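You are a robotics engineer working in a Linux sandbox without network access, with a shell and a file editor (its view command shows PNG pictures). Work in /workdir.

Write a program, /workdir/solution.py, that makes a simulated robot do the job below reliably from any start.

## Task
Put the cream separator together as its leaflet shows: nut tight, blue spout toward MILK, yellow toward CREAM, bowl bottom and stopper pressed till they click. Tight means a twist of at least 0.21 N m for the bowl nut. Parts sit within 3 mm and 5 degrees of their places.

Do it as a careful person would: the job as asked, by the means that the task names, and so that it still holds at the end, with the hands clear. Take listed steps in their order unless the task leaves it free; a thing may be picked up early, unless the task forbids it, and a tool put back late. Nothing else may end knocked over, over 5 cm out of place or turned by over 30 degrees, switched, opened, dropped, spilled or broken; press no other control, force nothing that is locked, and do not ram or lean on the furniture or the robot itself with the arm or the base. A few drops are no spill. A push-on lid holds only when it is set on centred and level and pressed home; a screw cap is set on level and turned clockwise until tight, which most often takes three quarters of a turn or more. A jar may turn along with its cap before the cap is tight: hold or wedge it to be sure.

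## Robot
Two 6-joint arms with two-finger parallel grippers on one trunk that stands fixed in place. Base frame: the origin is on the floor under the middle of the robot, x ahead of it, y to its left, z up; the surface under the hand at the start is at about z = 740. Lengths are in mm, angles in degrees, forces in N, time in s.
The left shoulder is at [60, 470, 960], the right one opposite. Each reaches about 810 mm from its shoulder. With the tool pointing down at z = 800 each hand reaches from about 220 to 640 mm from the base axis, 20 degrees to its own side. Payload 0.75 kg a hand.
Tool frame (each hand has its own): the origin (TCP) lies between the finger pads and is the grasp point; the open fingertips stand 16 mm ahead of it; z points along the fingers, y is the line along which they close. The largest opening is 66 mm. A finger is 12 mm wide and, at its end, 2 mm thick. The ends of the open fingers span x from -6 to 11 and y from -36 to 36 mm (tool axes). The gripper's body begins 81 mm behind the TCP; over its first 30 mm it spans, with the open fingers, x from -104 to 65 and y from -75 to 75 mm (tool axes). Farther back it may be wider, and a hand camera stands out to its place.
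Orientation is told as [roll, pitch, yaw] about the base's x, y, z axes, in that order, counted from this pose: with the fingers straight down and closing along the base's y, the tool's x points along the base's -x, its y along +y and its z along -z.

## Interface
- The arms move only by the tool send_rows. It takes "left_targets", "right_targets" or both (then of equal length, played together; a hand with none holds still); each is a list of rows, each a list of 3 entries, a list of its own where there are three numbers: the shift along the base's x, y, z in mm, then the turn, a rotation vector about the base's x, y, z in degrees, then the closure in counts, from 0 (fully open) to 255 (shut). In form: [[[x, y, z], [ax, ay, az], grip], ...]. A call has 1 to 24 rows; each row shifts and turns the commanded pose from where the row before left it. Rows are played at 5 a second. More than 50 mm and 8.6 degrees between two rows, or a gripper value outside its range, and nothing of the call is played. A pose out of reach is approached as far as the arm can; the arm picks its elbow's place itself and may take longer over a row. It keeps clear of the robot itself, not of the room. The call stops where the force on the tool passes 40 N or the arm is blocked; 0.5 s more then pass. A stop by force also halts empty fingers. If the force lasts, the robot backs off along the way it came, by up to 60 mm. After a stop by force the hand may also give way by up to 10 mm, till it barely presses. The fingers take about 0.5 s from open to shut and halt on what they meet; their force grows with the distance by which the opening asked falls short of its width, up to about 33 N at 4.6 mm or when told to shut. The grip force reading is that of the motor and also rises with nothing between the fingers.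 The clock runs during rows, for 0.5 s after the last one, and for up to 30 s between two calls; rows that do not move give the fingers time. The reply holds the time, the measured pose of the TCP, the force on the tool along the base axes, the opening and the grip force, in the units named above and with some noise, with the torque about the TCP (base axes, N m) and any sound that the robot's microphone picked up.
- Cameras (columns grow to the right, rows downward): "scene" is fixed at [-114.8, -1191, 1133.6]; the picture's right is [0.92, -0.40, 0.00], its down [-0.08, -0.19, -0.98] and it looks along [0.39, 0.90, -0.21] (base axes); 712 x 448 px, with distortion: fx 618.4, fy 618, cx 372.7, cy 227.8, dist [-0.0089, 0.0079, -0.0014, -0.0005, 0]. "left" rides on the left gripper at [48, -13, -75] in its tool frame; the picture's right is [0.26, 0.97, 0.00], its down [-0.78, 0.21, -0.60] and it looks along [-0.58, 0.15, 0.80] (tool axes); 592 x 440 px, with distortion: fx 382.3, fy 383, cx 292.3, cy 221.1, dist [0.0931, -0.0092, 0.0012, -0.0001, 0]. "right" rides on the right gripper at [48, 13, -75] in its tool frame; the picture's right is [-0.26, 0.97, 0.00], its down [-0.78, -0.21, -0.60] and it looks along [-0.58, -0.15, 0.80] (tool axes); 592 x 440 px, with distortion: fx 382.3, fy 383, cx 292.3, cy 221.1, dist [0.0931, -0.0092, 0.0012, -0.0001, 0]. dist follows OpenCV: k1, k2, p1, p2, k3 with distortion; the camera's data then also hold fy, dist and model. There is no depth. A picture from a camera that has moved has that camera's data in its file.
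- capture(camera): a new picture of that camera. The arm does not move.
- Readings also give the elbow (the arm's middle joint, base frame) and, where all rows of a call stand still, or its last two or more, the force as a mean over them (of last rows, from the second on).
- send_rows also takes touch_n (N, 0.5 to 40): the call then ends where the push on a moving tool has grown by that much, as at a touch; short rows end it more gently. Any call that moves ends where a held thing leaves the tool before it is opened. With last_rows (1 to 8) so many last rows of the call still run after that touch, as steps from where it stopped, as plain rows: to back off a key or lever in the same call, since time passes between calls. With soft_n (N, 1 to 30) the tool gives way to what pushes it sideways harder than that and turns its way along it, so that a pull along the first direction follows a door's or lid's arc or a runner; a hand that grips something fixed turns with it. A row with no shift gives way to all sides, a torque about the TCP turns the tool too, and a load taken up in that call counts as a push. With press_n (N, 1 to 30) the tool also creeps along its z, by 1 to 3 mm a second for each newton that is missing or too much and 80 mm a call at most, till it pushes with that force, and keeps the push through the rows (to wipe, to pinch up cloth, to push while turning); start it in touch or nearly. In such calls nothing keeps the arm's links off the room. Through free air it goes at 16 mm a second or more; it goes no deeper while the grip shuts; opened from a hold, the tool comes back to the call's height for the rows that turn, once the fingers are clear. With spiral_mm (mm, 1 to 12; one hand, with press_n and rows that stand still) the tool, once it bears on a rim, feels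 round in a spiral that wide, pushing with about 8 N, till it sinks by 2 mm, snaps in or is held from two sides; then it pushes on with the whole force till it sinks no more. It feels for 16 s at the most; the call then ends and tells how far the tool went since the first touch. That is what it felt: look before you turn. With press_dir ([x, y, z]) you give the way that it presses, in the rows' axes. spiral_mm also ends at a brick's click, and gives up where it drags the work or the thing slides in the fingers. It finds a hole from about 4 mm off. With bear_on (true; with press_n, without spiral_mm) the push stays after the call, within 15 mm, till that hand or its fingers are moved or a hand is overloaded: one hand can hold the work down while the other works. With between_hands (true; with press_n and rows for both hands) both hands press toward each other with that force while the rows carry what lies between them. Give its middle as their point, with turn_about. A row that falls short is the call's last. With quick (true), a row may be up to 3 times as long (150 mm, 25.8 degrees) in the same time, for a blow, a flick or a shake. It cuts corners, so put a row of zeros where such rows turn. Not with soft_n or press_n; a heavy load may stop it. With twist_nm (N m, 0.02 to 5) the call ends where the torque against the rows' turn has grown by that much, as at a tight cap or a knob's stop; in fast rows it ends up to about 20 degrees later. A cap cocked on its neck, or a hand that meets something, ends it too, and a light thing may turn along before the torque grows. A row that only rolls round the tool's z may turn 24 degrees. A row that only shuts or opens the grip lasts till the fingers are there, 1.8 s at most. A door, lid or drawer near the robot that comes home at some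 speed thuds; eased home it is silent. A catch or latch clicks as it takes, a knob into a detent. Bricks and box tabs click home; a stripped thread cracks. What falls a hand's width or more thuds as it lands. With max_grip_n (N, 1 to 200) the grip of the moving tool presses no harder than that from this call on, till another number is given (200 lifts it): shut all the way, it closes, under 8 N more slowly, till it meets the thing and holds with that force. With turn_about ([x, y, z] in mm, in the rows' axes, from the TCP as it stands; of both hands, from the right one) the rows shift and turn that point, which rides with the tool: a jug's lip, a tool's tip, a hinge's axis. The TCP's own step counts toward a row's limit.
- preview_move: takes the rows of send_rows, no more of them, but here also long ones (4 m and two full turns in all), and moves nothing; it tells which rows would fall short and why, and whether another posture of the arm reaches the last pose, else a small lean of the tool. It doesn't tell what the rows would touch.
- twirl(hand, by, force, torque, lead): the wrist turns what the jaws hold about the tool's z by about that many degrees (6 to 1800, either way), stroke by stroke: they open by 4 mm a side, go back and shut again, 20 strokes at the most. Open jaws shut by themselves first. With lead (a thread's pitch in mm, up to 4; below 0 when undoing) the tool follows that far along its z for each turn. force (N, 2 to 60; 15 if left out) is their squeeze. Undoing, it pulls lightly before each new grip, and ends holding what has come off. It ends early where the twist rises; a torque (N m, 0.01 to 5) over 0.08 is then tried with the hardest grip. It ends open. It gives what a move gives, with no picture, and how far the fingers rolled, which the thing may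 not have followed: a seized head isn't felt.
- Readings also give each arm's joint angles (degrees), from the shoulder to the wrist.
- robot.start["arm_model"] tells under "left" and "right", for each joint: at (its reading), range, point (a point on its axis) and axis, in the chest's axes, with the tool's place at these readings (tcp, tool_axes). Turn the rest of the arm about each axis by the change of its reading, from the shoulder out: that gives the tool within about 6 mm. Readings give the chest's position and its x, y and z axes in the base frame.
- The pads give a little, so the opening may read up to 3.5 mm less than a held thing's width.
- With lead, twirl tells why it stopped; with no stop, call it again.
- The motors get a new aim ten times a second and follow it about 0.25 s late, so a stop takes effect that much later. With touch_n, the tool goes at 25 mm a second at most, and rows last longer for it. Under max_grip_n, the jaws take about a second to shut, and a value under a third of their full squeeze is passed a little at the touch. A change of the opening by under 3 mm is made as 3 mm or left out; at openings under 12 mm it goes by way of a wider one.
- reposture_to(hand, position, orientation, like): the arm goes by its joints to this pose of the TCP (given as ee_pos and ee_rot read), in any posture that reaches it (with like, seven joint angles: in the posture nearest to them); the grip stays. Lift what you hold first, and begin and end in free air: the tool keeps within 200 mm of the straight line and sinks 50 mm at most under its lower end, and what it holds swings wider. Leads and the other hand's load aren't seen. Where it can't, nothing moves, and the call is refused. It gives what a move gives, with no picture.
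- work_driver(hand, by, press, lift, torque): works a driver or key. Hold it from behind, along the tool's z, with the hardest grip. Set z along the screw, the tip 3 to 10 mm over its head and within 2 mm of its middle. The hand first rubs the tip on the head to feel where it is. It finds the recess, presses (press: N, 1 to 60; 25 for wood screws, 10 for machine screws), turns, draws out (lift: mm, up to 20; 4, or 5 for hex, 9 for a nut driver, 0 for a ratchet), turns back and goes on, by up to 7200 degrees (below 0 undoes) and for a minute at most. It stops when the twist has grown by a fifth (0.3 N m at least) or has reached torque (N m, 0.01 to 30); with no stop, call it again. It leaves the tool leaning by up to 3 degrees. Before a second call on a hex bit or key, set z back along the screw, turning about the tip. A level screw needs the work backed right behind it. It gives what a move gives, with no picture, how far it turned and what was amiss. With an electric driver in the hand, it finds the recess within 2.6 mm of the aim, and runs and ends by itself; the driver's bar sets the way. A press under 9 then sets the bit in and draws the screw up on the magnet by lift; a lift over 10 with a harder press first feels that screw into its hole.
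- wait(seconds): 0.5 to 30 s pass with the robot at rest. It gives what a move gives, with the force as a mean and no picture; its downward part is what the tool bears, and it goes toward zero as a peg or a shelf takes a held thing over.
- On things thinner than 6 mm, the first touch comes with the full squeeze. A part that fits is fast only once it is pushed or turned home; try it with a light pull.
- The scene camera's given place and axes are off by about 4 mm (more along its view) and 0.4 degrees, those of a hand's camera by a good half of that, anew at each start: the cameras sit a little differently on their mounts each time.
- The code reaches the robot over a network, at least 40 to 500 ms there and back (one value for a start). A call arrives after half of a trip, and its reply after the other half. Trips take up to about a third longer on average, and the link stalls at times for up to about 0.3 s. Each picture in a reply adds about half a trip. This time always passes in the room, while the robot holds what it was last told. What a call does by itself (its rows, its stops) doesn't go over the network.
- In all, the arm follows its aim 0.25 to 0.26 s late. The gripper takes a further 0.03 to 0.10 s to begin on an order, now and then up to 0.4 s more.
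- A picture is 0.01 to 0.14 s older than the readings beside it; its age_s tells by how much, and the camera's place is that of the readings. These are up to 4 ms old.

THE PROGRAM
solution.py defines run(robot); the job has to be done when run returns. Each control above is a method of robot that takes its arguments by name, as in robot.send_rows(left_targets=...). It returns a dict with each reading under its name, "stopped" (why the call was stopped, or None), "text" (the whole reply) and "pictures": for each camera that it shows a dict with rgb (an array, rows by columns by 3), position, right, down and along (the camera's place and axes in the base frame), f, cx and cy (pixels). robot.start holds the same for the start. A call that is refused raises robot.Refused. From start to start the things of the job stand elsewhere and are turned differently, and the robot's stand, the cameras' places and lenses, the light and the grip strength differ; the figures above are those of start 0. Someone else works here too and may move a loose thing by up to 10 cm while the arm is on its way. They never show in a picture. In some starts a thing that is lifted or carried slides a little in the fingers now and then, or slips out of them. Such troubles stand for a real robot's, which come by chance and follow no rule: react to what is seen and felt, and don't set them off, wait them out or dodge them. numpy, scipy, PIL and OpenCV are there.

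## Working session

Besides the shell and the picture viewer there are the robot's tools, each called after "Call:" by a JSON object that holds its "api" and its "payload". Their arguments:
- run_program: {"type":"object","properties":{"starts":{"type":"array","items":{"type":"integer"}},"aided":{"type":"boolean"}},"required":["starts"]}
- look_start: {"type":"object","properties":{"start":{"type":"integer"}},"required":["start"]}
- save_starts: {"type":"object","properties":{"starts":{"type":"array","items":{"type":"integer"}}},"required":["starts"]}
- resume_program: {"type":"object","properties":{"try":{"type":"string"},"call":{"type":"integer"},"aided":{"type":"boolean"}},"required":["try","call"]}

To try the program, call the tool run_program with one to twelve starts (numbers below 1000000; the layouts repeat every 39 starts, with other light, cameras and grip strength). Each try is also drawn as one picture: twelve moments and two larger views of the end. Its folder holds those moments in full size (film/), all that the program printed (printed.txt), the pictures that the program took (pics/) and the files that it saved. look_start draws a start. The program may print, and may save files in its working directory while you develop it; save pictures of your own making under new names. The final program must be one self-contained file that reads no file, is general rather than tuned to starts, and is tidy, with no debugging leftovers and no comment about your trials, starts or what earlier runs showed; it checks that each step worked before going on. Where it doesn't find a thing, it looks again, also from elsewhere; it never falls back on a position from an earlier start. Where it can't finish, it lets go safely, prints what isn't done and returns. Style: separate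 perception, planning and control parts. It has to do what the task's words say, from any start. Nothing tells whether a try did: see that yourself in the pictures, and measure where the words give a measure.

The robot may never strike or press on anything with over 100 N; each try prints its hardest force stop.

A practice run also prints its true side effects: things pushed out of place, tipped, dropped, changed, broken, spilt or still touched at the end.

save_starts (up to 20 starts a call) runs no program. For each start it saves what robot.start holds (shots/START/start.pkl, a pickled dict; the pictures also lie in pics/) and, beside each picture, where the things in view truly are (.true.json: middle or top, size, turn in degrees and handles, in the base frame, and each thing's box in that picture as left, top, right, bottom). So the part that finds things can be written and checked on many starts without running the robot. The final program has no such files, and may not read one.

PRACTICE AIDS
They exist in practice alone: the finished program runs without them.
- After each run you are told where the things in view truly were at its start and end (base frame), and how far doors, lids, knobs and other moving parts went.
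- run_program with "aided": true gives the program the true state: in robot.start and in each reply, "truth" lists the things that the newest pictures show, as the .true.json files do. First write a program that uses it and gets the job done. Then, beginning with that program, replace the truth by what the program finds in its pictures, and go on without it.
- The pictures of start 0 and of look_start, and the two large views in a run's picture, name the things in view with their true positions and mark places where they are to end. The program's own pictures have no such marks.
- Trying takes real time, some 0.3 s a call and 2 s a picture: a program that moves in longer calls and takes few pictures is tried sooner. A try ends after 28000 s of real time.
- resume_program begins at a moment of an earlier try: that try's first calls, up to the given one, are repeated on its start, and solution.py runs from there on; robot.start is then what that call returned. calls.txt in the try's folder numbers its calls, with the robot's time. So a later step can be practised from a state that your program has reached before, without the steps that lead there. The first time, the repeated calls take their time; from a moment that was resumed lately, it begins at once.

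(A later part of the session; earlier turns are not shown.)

Call:
{"api": "run_program", "payload": {"starts": [210,211,212,213,214,215,216,217,218,219,220,221]}}

```text
start 210: the program ran to its end; ended at 1206 s after 759 calls; force stops 0; side effects: none; picture: runs/039_start210/film.png
truly, at the start (base frame, mm): rubber ring middle [273.0, 182.0, 751.0], turned -101.0 degrees; steel disc middle [390.0, 13.0, 751.0], turned 102.0 degrees; steel disc middle [502.0, 169.0, 751.0], turned -89.0 degrees; steel disc middle [399.0, 203.0, 751.0], turned -93.0 degrees; brass top disc middle [624.0, 192.0, 751.0], turned -13.0 degrees; bowl hood middle [521.0, 57.0, 772.0], turned -179.0 degrees; blue milk spout middle [287.0, -324.0, 772.0], turned 92.0 degrees; yellow cream spout middle [445.0, -243.0, 766.0], turned -71.0 degrees; float chamber middle [348.0, -508.0, 759.0], turned -114.0 degrees; orange float middle [583.0, -237.0, 752.0], turned -94.0 degrees; milk can middle [680.0, -450.0, 779.0], turned 98.0 degrees; bowl bottom middle [270.0, 38.0, 786.0], turned -105.0 degrees; bowl nut middle [490.0, -29.0, 747.0], turned -131.0 degrees; can stopper middle [321.0, -85.0, 750.0], turned 160.0 degrees; ring rest middle [273.0, 182.0, 744.0], turned -101.0 degrees; stopper holder middle [260.0, -100.0, 751.0], turned -90.0 degrees
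truly, at the end (base frame, mm): blue milk spout middle [421.0, -76.0, 830.0], turned -92.0 degrees; yellow cream spout middle [420.0, -125.0, 882.0], turned -90.0 degrees; float chamber middle [421.0, -100.0, 921.0], turned -64.0 degrees; milk can middle [420.0, -100.0, 968.0], turned 137.0 degrees; can stopper middle [420.0, -100.0, 987.0], turned -163.0 degrees; ring rest middle [272.0, 182.0, 744.0], turned -101.0 degrees
first steel disc: dropped by the test
stopper: dropped by the test
The separator is put together.

start 211: the program ran to its end; ended at 844 s after 612 calls; force stops 0; side effects: none; picture: runs/039_start211/film.png
truly, at the start (base frame, mm): rubber ring middle [343.0, -1.0, 751.0], turned -63.0 degrees; steel disc middle [601.0, -256.0, 751.0], turned -172.0 degrees; steel disc middle [467.0, 85.0, 751.0], turned -76.0 degrees; steel disc middle [332.0, 141.0, 751.0], turned -18.0 degrees; brass top disc middle [592.0, 125.0, 751.0], turned -93.0 degrees; bowl hood middle [582.0, -63.0, 772.0], turned 97.0 degrees; blue milk spout middle [362.0, -433.0, 772.0], turned 87.0 degrees; yellow cream spout middle [591.0, -429.0, 766.0], turned -87.0 degrees; float chamber middle [327.0, -601.0, 759.0], turned -109.0 degrees; orange float middle [608.0, -166.0, 752.0], turned 143.0 degrees; milk can middle [554.0, -607.0, 779.0], turned -175.0 degrees; bowl bottom middle [475.0, -101.0, 786.0], turned -90.0 degrees; bowl nut middle [294.0, -133.0, 747.0], turned -90.0 degrees; can stopper middle [338.0, -184.0, 750.0], turned -88.0 degrees; ring rest middle [343.0, -1.0, 744.0], turned -63.0 degrees; stopper holder middle [310.0, -250.0, 751.0], turned -90.0 degrees
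truly, at the end (base frame, mm): rubber ring middle [470.0, -249.0, 820.0], turned -75.0 degrees; steel disc middle [471.0, -250.0, 841.0], turned -163.0 degrees; steel disc middle [470.0, -250.0, 857.0], turned -115.0 degrees; steel disc middle [469.0, -250.0, 849.0], turned -68.0 degrees; brass top disc middle [470.0, -250.0, 865.0], turned -113.0 degrees; bowl hood middle [471.0, -250.0, 854.0], turned 86.0 degrees; blue milk spout middle [470.0, -226.0, 830.0], turned -90.0 degrees; yellow cream spout middle [469.0, -274.0, 882.0], turned -90.0 degrees; float chamber middle [471.0, -250.0, 921.0], turned -49.0 degrees; orange float middle [471.0, -251.0, 927.0], turned 154.0 degrees; milk can middle [471.0, -249.0, 968.0], turned -127.0 degrees; bowl bottom middle [470.0, -250.0, 855.0], turned -125.0 degrees; stopper holder middle [310.0, -250.0, 751.0], turned -90.0 degrees
bowl bottom: the part isn't where it was
rubber ring: dropped by the test
third steel disc: dropped by the test
brass disc: dropped by the test
The separator is put together.

start 212: the program ran to its end; ended at 1095 s after 805 calls; force stops 0; side effects: none; picture: runs/039_start212/film.png
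truly, at the start (base frame, mm): rubber ring middle [360.0, 76.0, 751.0], turned -92.0 degrees; steel disc middle [484.0, -101.0, 751.0], turned -132.0 degrees; steel disc middle [475.0, 49.0, 751.0], turned -83.0 degrees; steel disc middle [342.0, 193.0, 751.0], turned 119.0 degrees; brass top disc middle [593.0, 190.0, 751.0], turned 160.0 degrees; bowl hood middle [589.0, 57.0, 772.0], turned 70.0 degrees; blue milk spout middle [339.0, -404.0, 772.0], turned 94.0 degrees; yellow cream spout middle [549.0, -314.0, 766.0], turned -90.0 degrees; float chamber middle [457.0, -583.0, 759.0], turned -128.0 degrees; orange float middle [539.0, -444.0, 752.0], turned 58.0 degrees; milk can middle [689.0, -565.0, 779.0], turned 175.0 degrees; bowl bottom middle [324.0, -50.0, 786.0], turned -82.0 degrees; bowl nut middle [496.0, 124.0, 747.0], turned -70.0 degrees; can stopper middle [595.0, -130.0, 750.0], turned -52.0 degrees; ring rest middle [360.0, 76.0, 744.0], turned -92.0 degrees
truly, at the end (base frame, mm): blue milk spout middle [470.0, -176.0, 830.0], turned -91.0 degrees; yellow cream spout middle [470.0, -224.0, 882.0], turned -90.0 degrees; float chamber middle [470.0, -200.0, 921.0], turned -77.0 degrees; milk can middle [469.0, -200.0, 968.0], turned -140.0 degrees; can stopper middle [469.0, -200.0, 987.0], turned -153.0 degrees; stopper holder middle [310.0, -200.0, 751.0], turned -90.0 degrees
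bowl bottom: dropped by the test
brass disc: dropped by the test
bowl hood: dropped by the test
The separator is put together.

start 213: the program ran to its end; ended at 1464 s after 1069 calls; force stops 0; side effects: none; picture: runs/039_start213/film.png
truly, at the start (base frame, mm): rubber ring middle [264.0, 195.0, 751.0], turned -74.0 degrees; steel disc middle [518.0, -143.0, 751.0], turned -61.0 degrees; steel disc middle [459.0, 147.0, 751.0], turned -106.0 degrees; steel disc middle [432.0, 292.0, 751.0], turned -29.0 degrees; brass top disc middle [583.0, 304.0, 751.0], turned -141.0 degrees; bowl hood middle [581.0, 188.0, 772.0], turned 170.0 degrees; blue milk spout middle [294.0, -230.0, 772.0], turned 86.0 degrees; yellow cream spout middle [469.0, -308.0, 766.0], turned -91.0 degrees; float chamber middle [270.0, -419.0, 759.0], turned -78.0 degrees; orange float middle [393.0, 59.0, 752.0], turned -36.0 degrees; milk can middle [632.0, -432.0, 779.0], turned 140.0 degrees; bowl bottom middle [289.0, 30.0, 786.0], turned -91.0 degrees; bowl nut middle [342.0, -72.0, 747.0], turned -83.0 degrees; can stopper middle [539.0, -17.0, 750.0], turned 165.0 degrees; stopper holder middle [260.0, -100.0, 751.0], turned -90.0 degrees; ring rest middle [264.0, 195.0, 744.0], turned -74.0 degrees
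truly, at the end (base frame, mm): blue milk spout middle [419.0, -75.0, 830.0], turned -89.0 degrees; yellow cream spout middle [419.0, -123.0, 882.0], turned -89.0 degrees; float chamber middle [418.0, -100.0, 921.0], turned -40.0 degrees; milk can middle [419.0, -100.0, 968.0], turned 179.0 degrees; can stopper middle [419.0, -100.0, 987.0], turned -126.0 degrees; ring rest middle [265.0, 196.0, 744.0], turned -74.0 degrees
first steel disc: the fingers closed to 0.0 mm
second steel disc: dropped by the test
third steel disc: dropped by the test
brass disc: dropped by the test
brass disc: the part doesn't show in its seat
yellow spout: dropped by the test
float chamber: the part stands askew in its seat
float: the part stands askew in its seat
float: the part stands askew in its seat
float: the part stands askew in its seat
float: the part stands askew in its seat
milk can: the part stands askew in its seat
milk can: the part stands askew in its seat
milk can: the part stands askew in its seat
The separator is put together.

start 214: the program ran to its end; ended at 1570 s after 1082 calls; force stops 0; side effects: none; picture: runs/039_start214/film.png
truly, at the start (base frame, mm): rubber ring middle [277.0, 113.0, 751.0], turned -82.0 degrees; steel disc middle [534.0, -1.0, 751.0], turned -124.0 degrees; steel disc middle [429.0, -12.0, 751.0], turned -172.0 degrees; steel disc middle [390.0, 168.0, 751.0], turned -117.0 degrees; brass top disc middle [491.0, -119.0, 751.0], turned -104.0 degrees; bowl hood middle [509.0, 146.0, 772.0], turned 102.0 degrees; blue milk spout middle [311.0, -369.0, 772.0], turned 78.0 degrees; yellow cream spout middle [504.0, -314.0, 766.0], turned -84.0 degrees; float chamber middle [336.0, -551.0, 759.0], turned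 139.0 degrees; orange float middle [341.0, -157.0, 752.0], turned 115.0 degrees; milk can middle [571.0, -556.0, 779.0], turned 161.0 degrees; bowl bottom middle [282.0, -62.0, 786.0], turned -95.0 degrees; bowl nut middle [587.0, -153.0, 747.0], turned -8.0 degrees; can stopper middle [419.0, -124.0, 750.0], turned 75.0 degrees; ring rest middle [277.0, 113.0, 744.0], turned -82.0 degrees; stopper holder middle [260.0, -200.0, 751.0], turned -90.0 degrees
truly, at the end (base frame, mm): blue milk spout middle [421.0, -176.0, 830.0], turned -92.0 degrees; yellow cream spout middle [421.0, -225.0, 882.0], turned -90.0 degrees; float chamber middle [421.0, -200.0, 921.0], turned -148.0 degrees; milk can middle [421.0, -201.0, 968.0], turned -149.0 degrees; can stopper middle [421.0, -201.0, 987.0], turned -125.0 degrees; stopper holder middle [260.0, -200.0, 751.0], turned -90.0 degrees
bowl bottom: dropped by the test
bowl bottom: something lies where the part was to be set down
bowl hood: dropped by the test
bowl nut: the part doesn't show in its seat
bowl nut: the part doesn't show in its seat
blue spout: dropped by the test
blue spout: the part isn't to be seen
yellow spout: the fingers closed to 8.3 mm
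yellow spout: the fingers closed to 8.6 mm
float chamber: dropped by the test
float chamber: the right arm: stopped in row 5 (right hand): the held thing left the tool; the commanded pose is now the measured one
milk can: dropped by the test
stopper: dropped by the test
The separator is put together.

start 215: the program ran to its end; ended at 1211 s after 706 calls; force stops 0; side effects: none; picture: runs/039_start215/film.png
truly, at the start (base frame, mm): rubber ring middle [249.0, -30.0, 751.0], turned -91.0 degrees; steel disc middle [406.0, -189.0, 751.0], turned -117.0 degrees; steel disc middle [402.0, -55.0, 751.0], turned -64.0 degrees; steel disc middle [256.0, 90.0, 751.0], turned -96.0 degrees; brass top disc middle [439.0, 69.0, 751.0], turned 180.0 degrees; bowl hood middle [613.0, 13.0, 772.0], turned 6.0 degrees; blue milk spout middle [296.0, -459.0, 772.0], turned 92.0 degrees; yellow cream spout middle [473.0, -470.0, 766.0], turned 9.0 degrees; float chamber middle [335.0, -631.0, 759.0], turned -99.0 degrees; orange float middle [566.0, -347.0, 752.0], turned 153.0 degrees; milk can middle [493.0, -651.0, 779.0], turned 13.0 degrees; bowl bottom middle [291.0, -191.0, 786.0], turned -103.0 degrees; bowl nut middle [546.0, -167.0, 747.0], turned 71.0 degrees; can stopper middle [484.0, -390.0, 751.0], turned 119.0 degrees; ring rest middle [249.0, -30.0, 744.0], turned -91.0 degrees; stopper holder middle [260.0, -300.0, 751.0], turned -90.0 degrees
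truly, at the end (base frame, mm): steel disc middle [421.0, -300.0, 857.0], turned -161.0 degrees; brass top disc middle [420.0, -300.0, 865.0], turned 149.0 degrees; blue milk spout middle [420.0, -276.0, 830.0], turned -89.0 degrees; yellow cream spout middle [420.0, -323.0, 882.0], turned -90.0 degrees; float chamber middle [421.0, -300.0, 921.0], turned -50.0 degrees; milk can middle [421.0, -299.0, 968.0], turned 63.0 degrees; stopper holder middle [260.0, -300.0, 751.0], turned -90.0 degrees
first steel disc: the part isn't where it was
second steel disc: dropped by the test
third steel disc: dropped by the test
brass disc: dropped by the test
bowl nut: dropped by the test
bowl nut: the right arm: stopped in row 4 (right hand): the held thing left the tool; the commanded pose is now the measured one
The separator is put together.

start 216: the program ran to its end; ended at 154 s after 46 calls; force stops 0; side effects: none; picture: runs/039_start216/film.png
truly, at the start (base frame, mm): rubber ring middle [280.0, 118.0, 751.0], turned -123.0 degrees; steel disc middle [546.0, -81.0, 751.0], turned 124.0 degrees; steel disc middle [653.0, 154.0, 751.0], turned 75.0 degrees; steel disc middle [395.0, -3.0, 751.0], turned -16.0 degrees; brass top disc middle [429.0, -107.0, 751.0], turned 127.0 degrees; bowl hood middle [498.0, 49.0, 772.0], turned -96.0 degrees; blue milk spout middle [289.0, -370.0, 772.0], turned 91.0 degrees; yellow cream spout middle [430.0, -384.0, 766.0], turned -90.0 degrees; float chamber middle [311.0, -540.0, 759.0], turned 2.0 degrees; orange float middle [542.0, -378.0, 752.0], turned 80.0 degrees; milk can middle [614.0, -528.0, 779.0], turned 154.0 degrees; bowl bottom middle [281.0, -77.0, 786.0], turned -8.0 degrees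; bowl nut middle [435.0, 166.0, 747.0], turned 115.0 degrees; can stopper middle [532.0, -262.0, 751.0], turned 107.0 degrees; ring rest middle [280.0, 118.0, 744.0], turned -123.0 degrees; stopper holder middle [260.0, -200.0, 751.0], turned -90.0 degrees
truly, at the end (base frame, mm): rubber ring middle [280.0, 118.0, 751.0], turned -123.0 degrees; steel disc middle [546.0, -81.0, 751.0], turned 124.0 degrees; steel disc middle [653.0, 154.0, 751.0], turned 75.0 degrees; steel disc middle [395.0, -3.0, 751.0], turned -16.0 degrees; brass top disc middle [429.0, -107.0, 751.0], turned 127.0 degrees; bowl hood middle [498.0, 49.0, 772.0], turned -96.0 degrees; blue milk spout middle [289.0, -370.0, 772.0], turned 91.0 degrees; yellow cream spout middle [430.0, -384.0, 766.0], turned -90.0 degrees; float chamber middle [311.0, -540.0, 759.0], turned 2.0 degrees; orange float middle [542.0, -378.0, 752.0], turned 80.0 degrees; milk can middle [614.0, -528.0, 779.0], turned 154.0 degrees; bowl bottom middle [281.0, -77.0, 786.0], turned -8.0 degrees; bowl nut middle [435.0, 166.0, 747.0], turned 115.0 degrees; can stopper middle [532.0, -262.0, 751.0], turned 107.0 degrees; stopper holder middle [260.0, -200.0, 751.0], turned -90.0 degrees
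the label on the base can't be read
Not done: bowl bottom, rubber ring, first steel disc, second steel disc, third steel disc, brass disc, bowl hood, bowl nut, blue spout, yellow spout, float chamber, float, milk can, stopper, last check

start 217: the program ran to its end; ended at 1047 s after 606 calls; force stops 0; side effects: none; picture: runs/039_start217/film.png
truly, at the start (base frame, mm): rubber ring middle [282.0, 116.0, 751.0], turned -94.0 degrees; steel disc middle [402.0, 24.0, 751.0], turned -115.0 degrees; steel disc middle [398.0, 163.0, 751.0], turned -37.0 degrees; steel disc middle [353.0, 286.0, 751.0], turned 162.0 degrees; brass top disc middle [515.0, 282.0, 751.0], turned -54.0 degrees; bowl hood middle [694.0, 235.0, 772.0], turned -42.0 degrees; blue milk spout middle [296.0, -264.0, 772.0], turned 90.0 degrees; yellow cream spout middle [510.0, -284.0, 766.0], turned -83.0 degrees; float chamber middle [320.0, -422.0, 759.0], turned -87.0 degrees; orange float middle [564.0, -130.0, 752.0], turned 66.0 degrees; milk can middle [489.0, -462.0, 779.0], turned 78.0 degrees; bowl bottom middle [524.0, 72.0, 786.0], turned 86.0 degrees; bowl nut middle [293.0, -29.0, 747.0], turned -174.0 degrees; can stopper middle [533.0, -25.0, 750.0], turned 50.0 degrees; ring rest middle [282.0, 116.0, 744.0], turned -94.0 degrees; stopper holder middle [260.0, -100.0, 751.0], turned -90.0 degrees
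truly, at the end (base frame, mm): rubber ring middle [420.0, -100.0, 820.0], turned 156.0 degrees; bowl hood middle [420.0, -100.0, 854.0], turned -83.0 degrees; blue milk spout middle [334.0, -159.0, 784.0], turned 131.0 degrees; yellow cream spout middle [510.0, -284.0, 766.0], turned -83.0 degrees; float chamber middle [320.0, -422.0, 759.0], turned -87.0 degrees; orange float middle [564.0, -130.0, 752.0], turned 66.0 degrees; milk can middle [489.0, -462.0, 779.0], turned 78.0 degrees; bowl bottom middle [420.0, -100.0, 855.0], turned 65.0 degrees; bowl nut middle [420.0, -100.0, 894.0], turned -169.0 degrees; can stopper middle [440.0, 257.0, 751.0], turned -33.0 degrees
first steel disc: dropped by the test
second steel disc: dropped by the test
third steel disc: the part isn't where it was
blue spout: dropped by the test
blue spout: no arm can bring the part to its place
blue spout: no arm can bring the part to its place
blue spout: no arm can bring the part to its place
blue spout: no arm can bring the part to its place
blue spout: no arm can bring the part to its place
blue spout: no arm can bring the part to its place
blue spout: no arm can bring the part to its place
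blue spout: no arm can bring the part to its place
blue spout: no arm can bring the part to its place
gave up on the blue spout
Not done: blue spout, yellow spout, float chamber, float, milk can, stopper, last check

start 218: the program ran to its end; ended at 1681 s after 708 calls; force stops 0; side effects: none; picture: runs/039_start218/film.png
truly, at the start (base frame, mm): rubber ring middle [271.0, 172.0, 751.0], turned -104.0 degrees; steel disc middle [565.0, 41.0, 751.0], turned -167.0 degrees; steel disc middle [396.0, 180.0, 751.0], turned -54.0 degrees; steel disc middle [389.0, 288.0, 751.0], turned 5.0 degrees; brass top disc middle [656.0, 230.0, 751.0], turned -85.0 degrees; bowl hood middle [523.0, 169.0, 772.0], turned 81.0 degrees; blue milk spout middle [295.0, -290.0, 772.0], turned 97.0 degrees; yellow cream spout middle [457.0, -275.0, 766.0], turned -95.0 degrees; float chamber middle [275.0, -477.0, 759.0], turned -88.0 degrees; orange float middle [569.0, -187.0, 752.0], turned 58.0 degrees; milk can middle [607.0, -413.0, 779.0], turned -98.0 degrees; bowl bottom middle [301.0, 13.0, 786.0], turned 176.0 degrees; bowl nut middle [550.0, -106.0, 747.0], turned 15.0 degrees; can stopper middle [416.0, 30.0, 750.0], turned 91.0 degrees; ring rest middle [271.0, 172.0, 744.0], turned -104.0 degrees
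truly, at the end (base frame, mm): rubber ring middle [271.0, 172.0, 751.0], turned -104.0 degrees; steel disc middle [565.0, 41.0, 751.0], turned -167.0 degrees; steel disc middle [396.0, 180.0, 751.0], turned -54.0 degrees; steel disc middle [389.0, 288.0, 751.0], turned 5.0 degrees; brass top disc middle [656.0, 230.0, 751.0], turned -85.0 degrees; bowl hood middle [523.0, 169.0, 772.0], turned 81.0 degrees; blue milk spout middle [295.0, -290.0, 772.0], turned 97.0 degrees; yellow cream spout middle [457.0, -275.0, 766.0], turned -95.0 degrees; float chamber middle [275.0, -477.0, 759.0], turned -88.0 degrees; orange float middle [569.0, -187.0, 752.0], turned 58.0 degrees; milk can middle [607.0, -413.0, 779.0], turned -98.0 degrees; bowl bottom middle [372.0, 66.0, 764.0], turned -167.0 degrees; bowl nut middle [550.0, -106.0, 747.0], turned 15.0 degrees; can stopper middle [416.0, 47.0, 751.0], turned 89.0 degrees; ring rest middle [271.0, 172.0, 744.0], turned -104.0 degrees
bowl bottom: dropped by the test
bowl bottom: the part isn't to be seen
bowl bottom: the part isn't to be seen
bowl bottom: the part isn't to be seen
bowl bottom: the part isn't to be seen
bowl bottom: the part isn't to be seen
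bowl bottom: the part isn't to be seen
bowl bottom: the part isn't where it was
bowl bottom: the part isn't to be seen
bowl bottom: the part isn't to be seen
gave up on the bowl bottom
Not done: bowl bottom, rubber ring, first steel disc, second steel disc, third steel disc, brass disc, bowl hood, bowl nut, blue spout, yellow spout, float chamber, float, milk can, stopper, last check

start 219: the program ran to its end; ended at 2291 s after 1197 calls; force stops 0; side effects: none; picture: runs/039_start219/film.png
truly, at the start (base frame, mm): rubber ring middle [322.0, 226.0, 751.0], turned -93.0 degrees; steel disc middle [428.0, 38.0, 751.0], turned -89.0 degrees; steel disc middle [589.0, -9.0, 751.0], turned 25.0 degrees; steel disc middle [593.0, 130.0, 751.0], turned 9.0 degrees; brass top disc middle [704.0, 336.0, 751.0], turned -166.0 degrees; bowl hood middle [451.0, 179.0, 772.0], turned -164.0 degrees; blue milk spout middle [340.0, -234.0, 772.0], turned 90.0 degrees; yellow cream spout middle [506.0, -219.0, 766.0], turned -81.0 degrees; float chamber middle [365.0, -411.0, 759.0], turned 63.0 degrees; orange float middle [631.0, -181.0, 752.0], turned -53.0 degrees; milk can middle [642.0, -409.0, 779.0], turned 2.0 degrees; bowl bottom middle [303.0, 69.0, 786.0], turned -93.0 degrees; bowl nut middle [577.0, 246.0, 747.0], turned 29.0 degrees; can stopper middle [362.0, -81.0, 750.0], turned -171.0 degrees; stopper holder middle [310.0, -50.0, 751.0], turned -90.0 degrees; ring rest middle [322.0, 226.0, 744.0], turned -93.0 degrees
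truly, at the end (base frame, mm): rubber ring middle [470.0, -51.0, 820.0], turned -91.0 degrees; bowl hood middle [470.0, -50.0, 854.0], turned 155.0 degrees; blue milk spout middle [268.0, -359.0, 776.0], turned -25.0 degrees; float chamber middle [365.0, -411.0, 759.0], turned 63.0 degrees; orange float middle [631.0, -181.0, 752.0], turned -53.0 degrees; milk can middle [642.0, -409.0, 779.0], turned 2.0 degrees; bowl bottom middle [470.0, -50.0, 855.0], turned -114.0 degrees; can stopper middle [349.0, -79.0, 751.0], turned -175.0 degrees; ring rest middle [322.0, 227.0, 744.0], turned -93.0 degrees
rubber ring: the fingers closed to 0.0 mm
first steel disc: dropped by the test
second steel disc: dropped by the test
bowl nut: dropped by the test
blue spout: dropped by the test
blue spout: the part isn't to be seen
blue spout: the part isn't to be seen
blue spout: the part isn't to be seen
blue spout: the part isn't to be seen
blue spout: the part isn't to be seen
blue spout: the part isn't to be seen
blue spout: the part isn't to be seen
blue spout: the part isn't to be seen
blue spout: the part isn't to be seen
gave up on the blue spout
Not done: blue spout, yellow spout, float chamber, float, milk can, stopper, last check

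start 220: the program ran to its end; ended at 1267 s after 860 calls; force stops 0; side effects: none; picture: runs/039_start220/film.png
truly, at the start (base frame, mm): rubber ring middle [338.0, 104.0, 751.0], turned -73.0 degrees; steel disc middle [445.0, -24.0, 751.0], turned 20.0 degrees; steel disc middle [500.0, 117.0, 751.0], turned -95.0 degrees; steel disc middle [476.0, 225.0, 751.0], turned 131.0 degrees; brass top disc middle [653.0, 148.0, 751.0], turned -22.0 degrees; bowl hood middle [573.0, 3.0, 772.0], turned -67.0 degrees; blue milk spout middle [342.0, -316.0, 772.0], turned 90.0 degrees; yellow cream spout middle [506.0, -317.0, 766.0], turned -106.0 degrees; float chamber middle [390.0, -513.0, 759.0], turned 147.0 degrees; orange float middle [609.0, -167.0, 752.0], turned 120.0 degrees; milk can middle [718.0, -465.0, 779.0], turned -20.0 degrees; bowl bottom middle [303.0, -21.0, 786.0], turned -89.0 degrees; bowl nut middle [626.0, -94.0, 747.0], turned 111.0 degrees; can stopper middle [537.0, -133.0, 754.0], turned 97.0 degrees; ring rest middle [338.0, 104.0, 744.0], turned -73.0 degrees; stopper holder middle [310.0, -150.0, 751.0], turned -90.0 degrees
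truly, at the end (base frame, mm): rubber ring middle [470.0, -150.0, 820.0], turned 78.0 degrees; steel disc middle [470.0, -150.0, 841.0], turned 8.0 degrees; steel disc middle [523.0, 270.0, 751.0], turned 140.0 degrees; steel disc middle [470.0, -150.0, 849.0], turned 91.0 degrees; brass top disc middle [653.0, 148.0, 751.0], turned -22.0 degrees; bowl hood middle [574.0, 3.0, 772.0], turned -67.0 degrees; blue milk spout middle [342.0, -316.0, 772.0], turned 90.0 degrees; yellow cream spout middle [506.0, -317.0, 766.0], turned -106.0 degrees; float chamber middle [390.0, -513.0, 759.0], turned 147.0 degrees; orange float middle [547.0, -484.0, 752.0], turned 90.0 degrees; milk can middle [718.0, -465.0, 779.0], turned -20.0 degrees; bowl bottom middle [470.0, -150.0, 855.0], turned -111.0 degrees; bowl nut middle [626.0, -94.0, 747.0], turned 111.0 degrees; can stopper middle [537.0, -133.0, 754.0], turned 97.0 degrees
bowl bottom: dropped by the test
rubber ring: dropped by the test
second steel disc: dropped by the test
third steel disc: dropped by the test
third steel disc: the part doesn't show in its seat
third steel disc: the part doesn't show in its seat
third steel disc: the part doesn't show in its seat
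third steel disc: the part doesn't show in its seat
third steel disc: the part doesn't show in its seat
third steel disc: the part doesn't show in its seat
third steel disc: the part doesn't show in its seat
third steel disc: the part doesn't show in its seat
third steel disc: the part doesn't show in its seat
gave up on the third steel disc
Not done: third steel disc, brass disc, bowl hood, bowl nut, blue spout, yellow spout, float chamber, float, milk can, stopper, last check

start 221: the program ran to its end; ended at 1086 s after 722 calls; force stops 0; side effects: none; picture: runs/039_start221/film.png
truly, at the start (base frame, mm): rubber ring middle [294.0, 184.0, 751.0], turned -91.0 degrees; steel disc middle [412.0, 23.0, 751.0], turned -117.0 degrees; steel disc middle [507.0, 98.0, 751.0], turned 91.0 degrees; steel disc middle [435.0, 238.0, 751.0], turned -84.0 degrees; brass top disc middle [531.0, 226.0, 751.0], turned 14.0 degrees; bowl hood middle [646.0, 204.0, 772.0], turned 25.0 degrees; blue milk spout middle [291.0, -297.0, 772.0], turned 81.0 degrees; yellow cream spout middle [442.0, -271.0, 766.0], turned -92.0 degrees; float chamber middle [286.0, -493.0, 759.0], turned -146.0 degrees; orange float middle [557.0, -83.0, 752.0], turned 38.0 degrees; milk can middle [609.0, -425.0, 779.0], turned 143.0 degrees; bowl bottom middle [296.0, 34.0, 786.0], turned 77.0 degrees; bowl nut middle [298.0, -159.0, 747.0], turned -105.0 degrees; can stopper middle [339.0, -80.0, 750.0], turned 146.0 degrees; stopper holder middle [260.0, -100.0, 751.0], turned -90.0 degrees; ring rest middle [294.0, 184.0, 744.0], turned -91.0 degrees
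truly, at the end (base frame, mm): rubber ring middle [420.0, -100.0, 820.0], turned -105.0 degrees; steel disc middle [420.0, -100.0, 841.0], turned -137.0 degrees; steel disc middle [420.0, -100.0, 849.0], turned 52.0 degrees; steel disc middle [420.0, -100.0, 857.0], turned -130.0 degrees; brass top disc middle [420.0, -100.0, 865.0], turned -36.0 degrees; bowl hood middle [420.0, -99.0, 854.0], turned -28.0 degrees; blue milk spout middle [421.0, -76.0, 830.0], turned -90.0 degrees; yellow cream spout middle [419.0, -124.0, 882.0], turned -91.0 degrees; float chamber middle [419.0, -100.0, 921.0], turned -87.0 degrees; orange float middle [598.0, -32.0, 752.0], turned 38.0 degrees; milk can middle [609.0, -425.0, 779.0], turned 143.0 degrees; bowl bottom middle [420.0, -100.0, 855.0], turned 57.0 degrees; bowl nut middle [420.0, -100.0, 894.0], turned -93.0 degrees; can stopper middle [378.0, -401.0, 751.0], turned -149.0 degrees; ring rest middle [293.0, 185.0, 744.0], turned -91.0 degrees
second steel disc: the part isn't where it was
third steel disc: dropped by the test
brass disc: dropped by the test
bowl nut: dropped by the test
float: dropped by the test
float: no arm can bring the part to its place
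float: no arm can bring the part to its place
float: no arm can bring the part to its place
float: no arm can bring the part to its place
float: no arm can bring the part to its place
float: no arm can bring the part to its place
float: no arm can bring the part to its place
float: no arm can bring the part to its place
float: no arm can bring the part to its place
gave up on the float
Not done: float, milk can, stopper, last check
```

```bash
cd /workdir; cat runs/039_start216/notes.txt | cut -c1-150; for r in 217 218 219 220 221; do echo == $r; n=$(grep -n DROP runs/039_start$r/notes.txt | tail -1 | cut -d: -f1); tail -n +$n runs/039_start$r/notes.txt | grep -v "near\|searched\|astray s=\[\]" | head -14 | cut -c1-230; done
```

```text
[30] inks front=-179.75 inks=[0.0, 0.0]
[30] inks front=0.25 inks=[0.0, 0.0]
[32] inks front=-179.75 inks=[0.0, 0.0]
[32] inks front=0.25 inks=[0.0, 0.0]
[34] inks front=180.00 inks=[0.0, 0.0]
[34] inks front=360.00 inks=[0.0, 0.0]
[36] inks front=180.00 inks=[0.0, 0.0]
[36] inks front=360.00 inks=[0.0, 0.0]
[38] inks front=180.00 inks=[0.0, 0.0]
[38] inks front=360.00 inks=[0.0, 0.0]
[41] inks front=-0.25 inks=[0.0, 0.0]
[41] inks front=179.75 inks=[0.0, 0.0]
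[43] FAULT why=Traceback (most recent call last):
  File "solution.py", line 2714, in run
    assembler.prepare()
    ~~~~~~~~~~~~~~~~~^^
  File "solution.py", line 2274, in prepare
    raise Trouble("the label on the base can't be read")
<run_path>.Trouble: the label on the base can't be read

== 217
[566] DROP kind=blue at=[ 286.9  -143.02  186.49] axis=[-0.01 -0.21  0.98] base=[ 422.37 -103.21]
[567] reply heard=thud
[569] TROUBLE why=dropped by the test
[576] seated off=None
[578] seated off=None
[580] seated off=None
[580] search missing=['blue'] spot=[ 305. -170.  745.]
[582] gone kind=holder s=0.11 share=0.77
[582] search missing=['blue', 'holder'] spot=[355. 280. 745.]
[588] astray s=[(0.63, array([ 297., -166.,  795.]), array([ 0.77,  0.64, -0.  ]))]
[594] astray s=[(0.69, array([ 297., -166.,  796.]), array([ 0.77,  0.64, -0.  ])), (0.66, array([ 297., -166.,  795.]), array([ 0.77,  0.64, -0.  ])), (0.67, array([ 297., -167.,  795.]), array([0.77, 0.64, 0.  ])), (0.75, array(
[596] nozzle votes=0.42
[596] plan direct=inf relay=None side=None tilt=None
[596] TROUBLE why=no arm can bring the part to its place
== 218
[86] DROP kind=bottom at=[384.59 -13.67 127.67] axis=[-0.09 -0.15  0.98] base=[426.57 -99.1 ]
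[89] TROUBLE why=dropped by the test
[96] seated off=None
[96] gone kind=stopper s=0.13 share=1.00
[98] seated off=None
[100] seated off=None
[100] search missing=['bottom', 'stopper'] spot=[355. -45. 745.]
[102] search missing=['bottom', 'stopper'] spot=[ 405. -195.  745.]
[112] search missing=['bottom', 'stopper'] spot=[ 555. -270.  745.]
[114] search missing=['bottom', 'stopper'] spot=[355. 230. 745.]
[117] search missing=['bottom', 'stopper'] spot=[ 380. -345.  745.]
[120] search missing=['bottom', 'stopper'] spot=[555. 255. 745.]
[123] search missing=['bottom', 'stopper'] spot=[430. -20. 745.]
[125] search missing=['bottom', 'stopper'] spot=[655. 155. 745.]
== 219
[729] DROP kind=blue at=[ 427.28 -110.98  199.6 ] axis=[-0.01 -0.05  1.  ] base=[466.77 -56.31]
[732] TROUBLE why=dropped by the test
[739] seated off=None
[741] seated off=None
[743] seated off=None
[743] search missing=['blue'] spot=[ 405. -145.  745.]
[745] gone kind=yellow s=0.10 share=0.86
[745] search missing=['blue'] spot=[ 530. -120.  745.]
[749] gone kind=stopper s=0.21 share=0.76
[756] search missing=['blue'] spot=[ 505. -320.  745.]
[758] search missing=['blue'] spot=[ 305. -195.  745.]
[760] search missing=['blue'] spot=[ 605. -245.  745.]
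[762] search missing=['blue'] spot=[680. 305. 745.]
[765] search missing=['blue'] spot=[ 330. -320.  745.]
== 220
[389] DROP kind=disc at=[421.16  55.46  47.84] axis=[-0.06 -0.01  1.  ] base=[ 476.45 -152.96]
[392] TROUBLE why=dropped by the test
[399] seated off=None
[402] seated off=None
[404] seated off=None
[404] search missing=['disc'] spot=[ 430. -245.  745.]
[406] search missing=['disc'] spot=[455. -45. 745.]
[408] room kind=hood now=5.53 then=5.53
[408] room kind=nut now=5.28 then=5.28
[408] room kind=stopper now=7.36 then=7.36
[408] plan direct=2.75 relay=False side=right tilt=20.00
[410] before grip there=True fresh=True s=0.85 share=0.94 off=[ 0.41 -0.32  0.03 -0.   -0.    0.  ] votes=0.00
[413] before grip there=True fresh=True s=0.85 share=0.90 off=[-0.02  0.07 -0.01 -0.   -0.    0.  ] votes=0.00
[416] at grip miss=[ 0.38  0.75 -0.04 -0.12 -0.03  0.32]
== 221
[691] DROP kind=float at=[453.62 -93.42 265.05] axis=[-0.25 -0.09  0.96] base=[420.32 -98.2 ]
[694] TROUBLE why=dropped by the test
[701] seated off=None
[703] seated off=None
[705] seated off=None
[705] search missing=['float'] spot=[ 430. -195.  745.]
[707] search missing=['float'] spot=[330. -70. 745.]
[712] plan direct=inf relay=None side=None tilt=None
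[712] TROUBLE why=no arm can bring the part to its place
[713] plan direct=inf relay=None side=None tilt=None
[713] TROUBLE why=no arm can bring the part to its place
[714] plan direct=inf relay=None side=None tilt=None
[714] TROUBLE why=no arm can bring the part to its place
[715] plan direct=inf relay=None side=None tilt=None
```

```bash
cd /workdir; ls; ls src dev | head -150; wc -l src/*
```

```text
__pycache__
dev
pics
runs
shots
solution.py
src
src_v025
src_v033
src_v036
src_v037
src_v039
start0
dev:
astray.py
ba.py
ba7.pkl
base0.py
build.sh
drops.py
e1.py
e10.py
e11.py
e12.py
e13.py
e14.py
e15.py
e16.py
e2.py
e3.py
e4.py
e5.py
e6.py
e7.py
e8.py
e9.py
e9b.py
e9c.py
ed.py
err.py
err2.py
err3.py
fing.py
fing2.py
fr.py
full.py
geo.py
harness.py
kin.py
lay.py
lay2.py
lib.py
ns.py
ns2.py
ov.py
plot.py
prof.py
rect.py
rows.pkl
rows2.pkl
rz.py
sheet.py
show.py
sv1.py
sv2.py
sv3.py
sv4.py
sv5.py
t1.py
t10.py
t11.py
t12.py
t13.py
t14.py
t15.py
t16.py
t17.py
t18.py
t19.py
t2.py
t20.py
t21.py
t22.py
t23.py
t24.py
t25.py
t26.py
t27.py
t28.py
t29.py
t3.py
t30.py
t31.py
t32.py
t33.py
t34.py
t35.py
t4.py
t40.py
t41.py
t42.py
t43.py
t44.py
t45.py
t46.py
t47.py
t48.py
t49.py
t5.py
t50.py
t51.py
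t52.py
t53.py
t54.py
t55.py
t56.py
t57.py
t58.py
t59.py
t6.py
t60.py
t61.py
t62.py
t63.py
t64.py
t65.py
t66.py
t67.py
t68.py
t69.py
t7.py
t70.py
t71.py
t72.py
t73.py
t8.py
t9.py
top.py
tr.py
which.txt

src:
10_geometry.py
15_shapes.py
20_pictures.py
25_scene.py
30_planning.py
35_job.py
50_control.py
60_skills.py
   253 src/10_geometry.py
   153 src/15_shapes.py
   301 src/20_pictures.py
   499 src/25_scene.py
   473 src/30_planning.py
    66 src/35_job.py
   216 src/50_control.py
   763 src/60_skills.py
  2724 total
```

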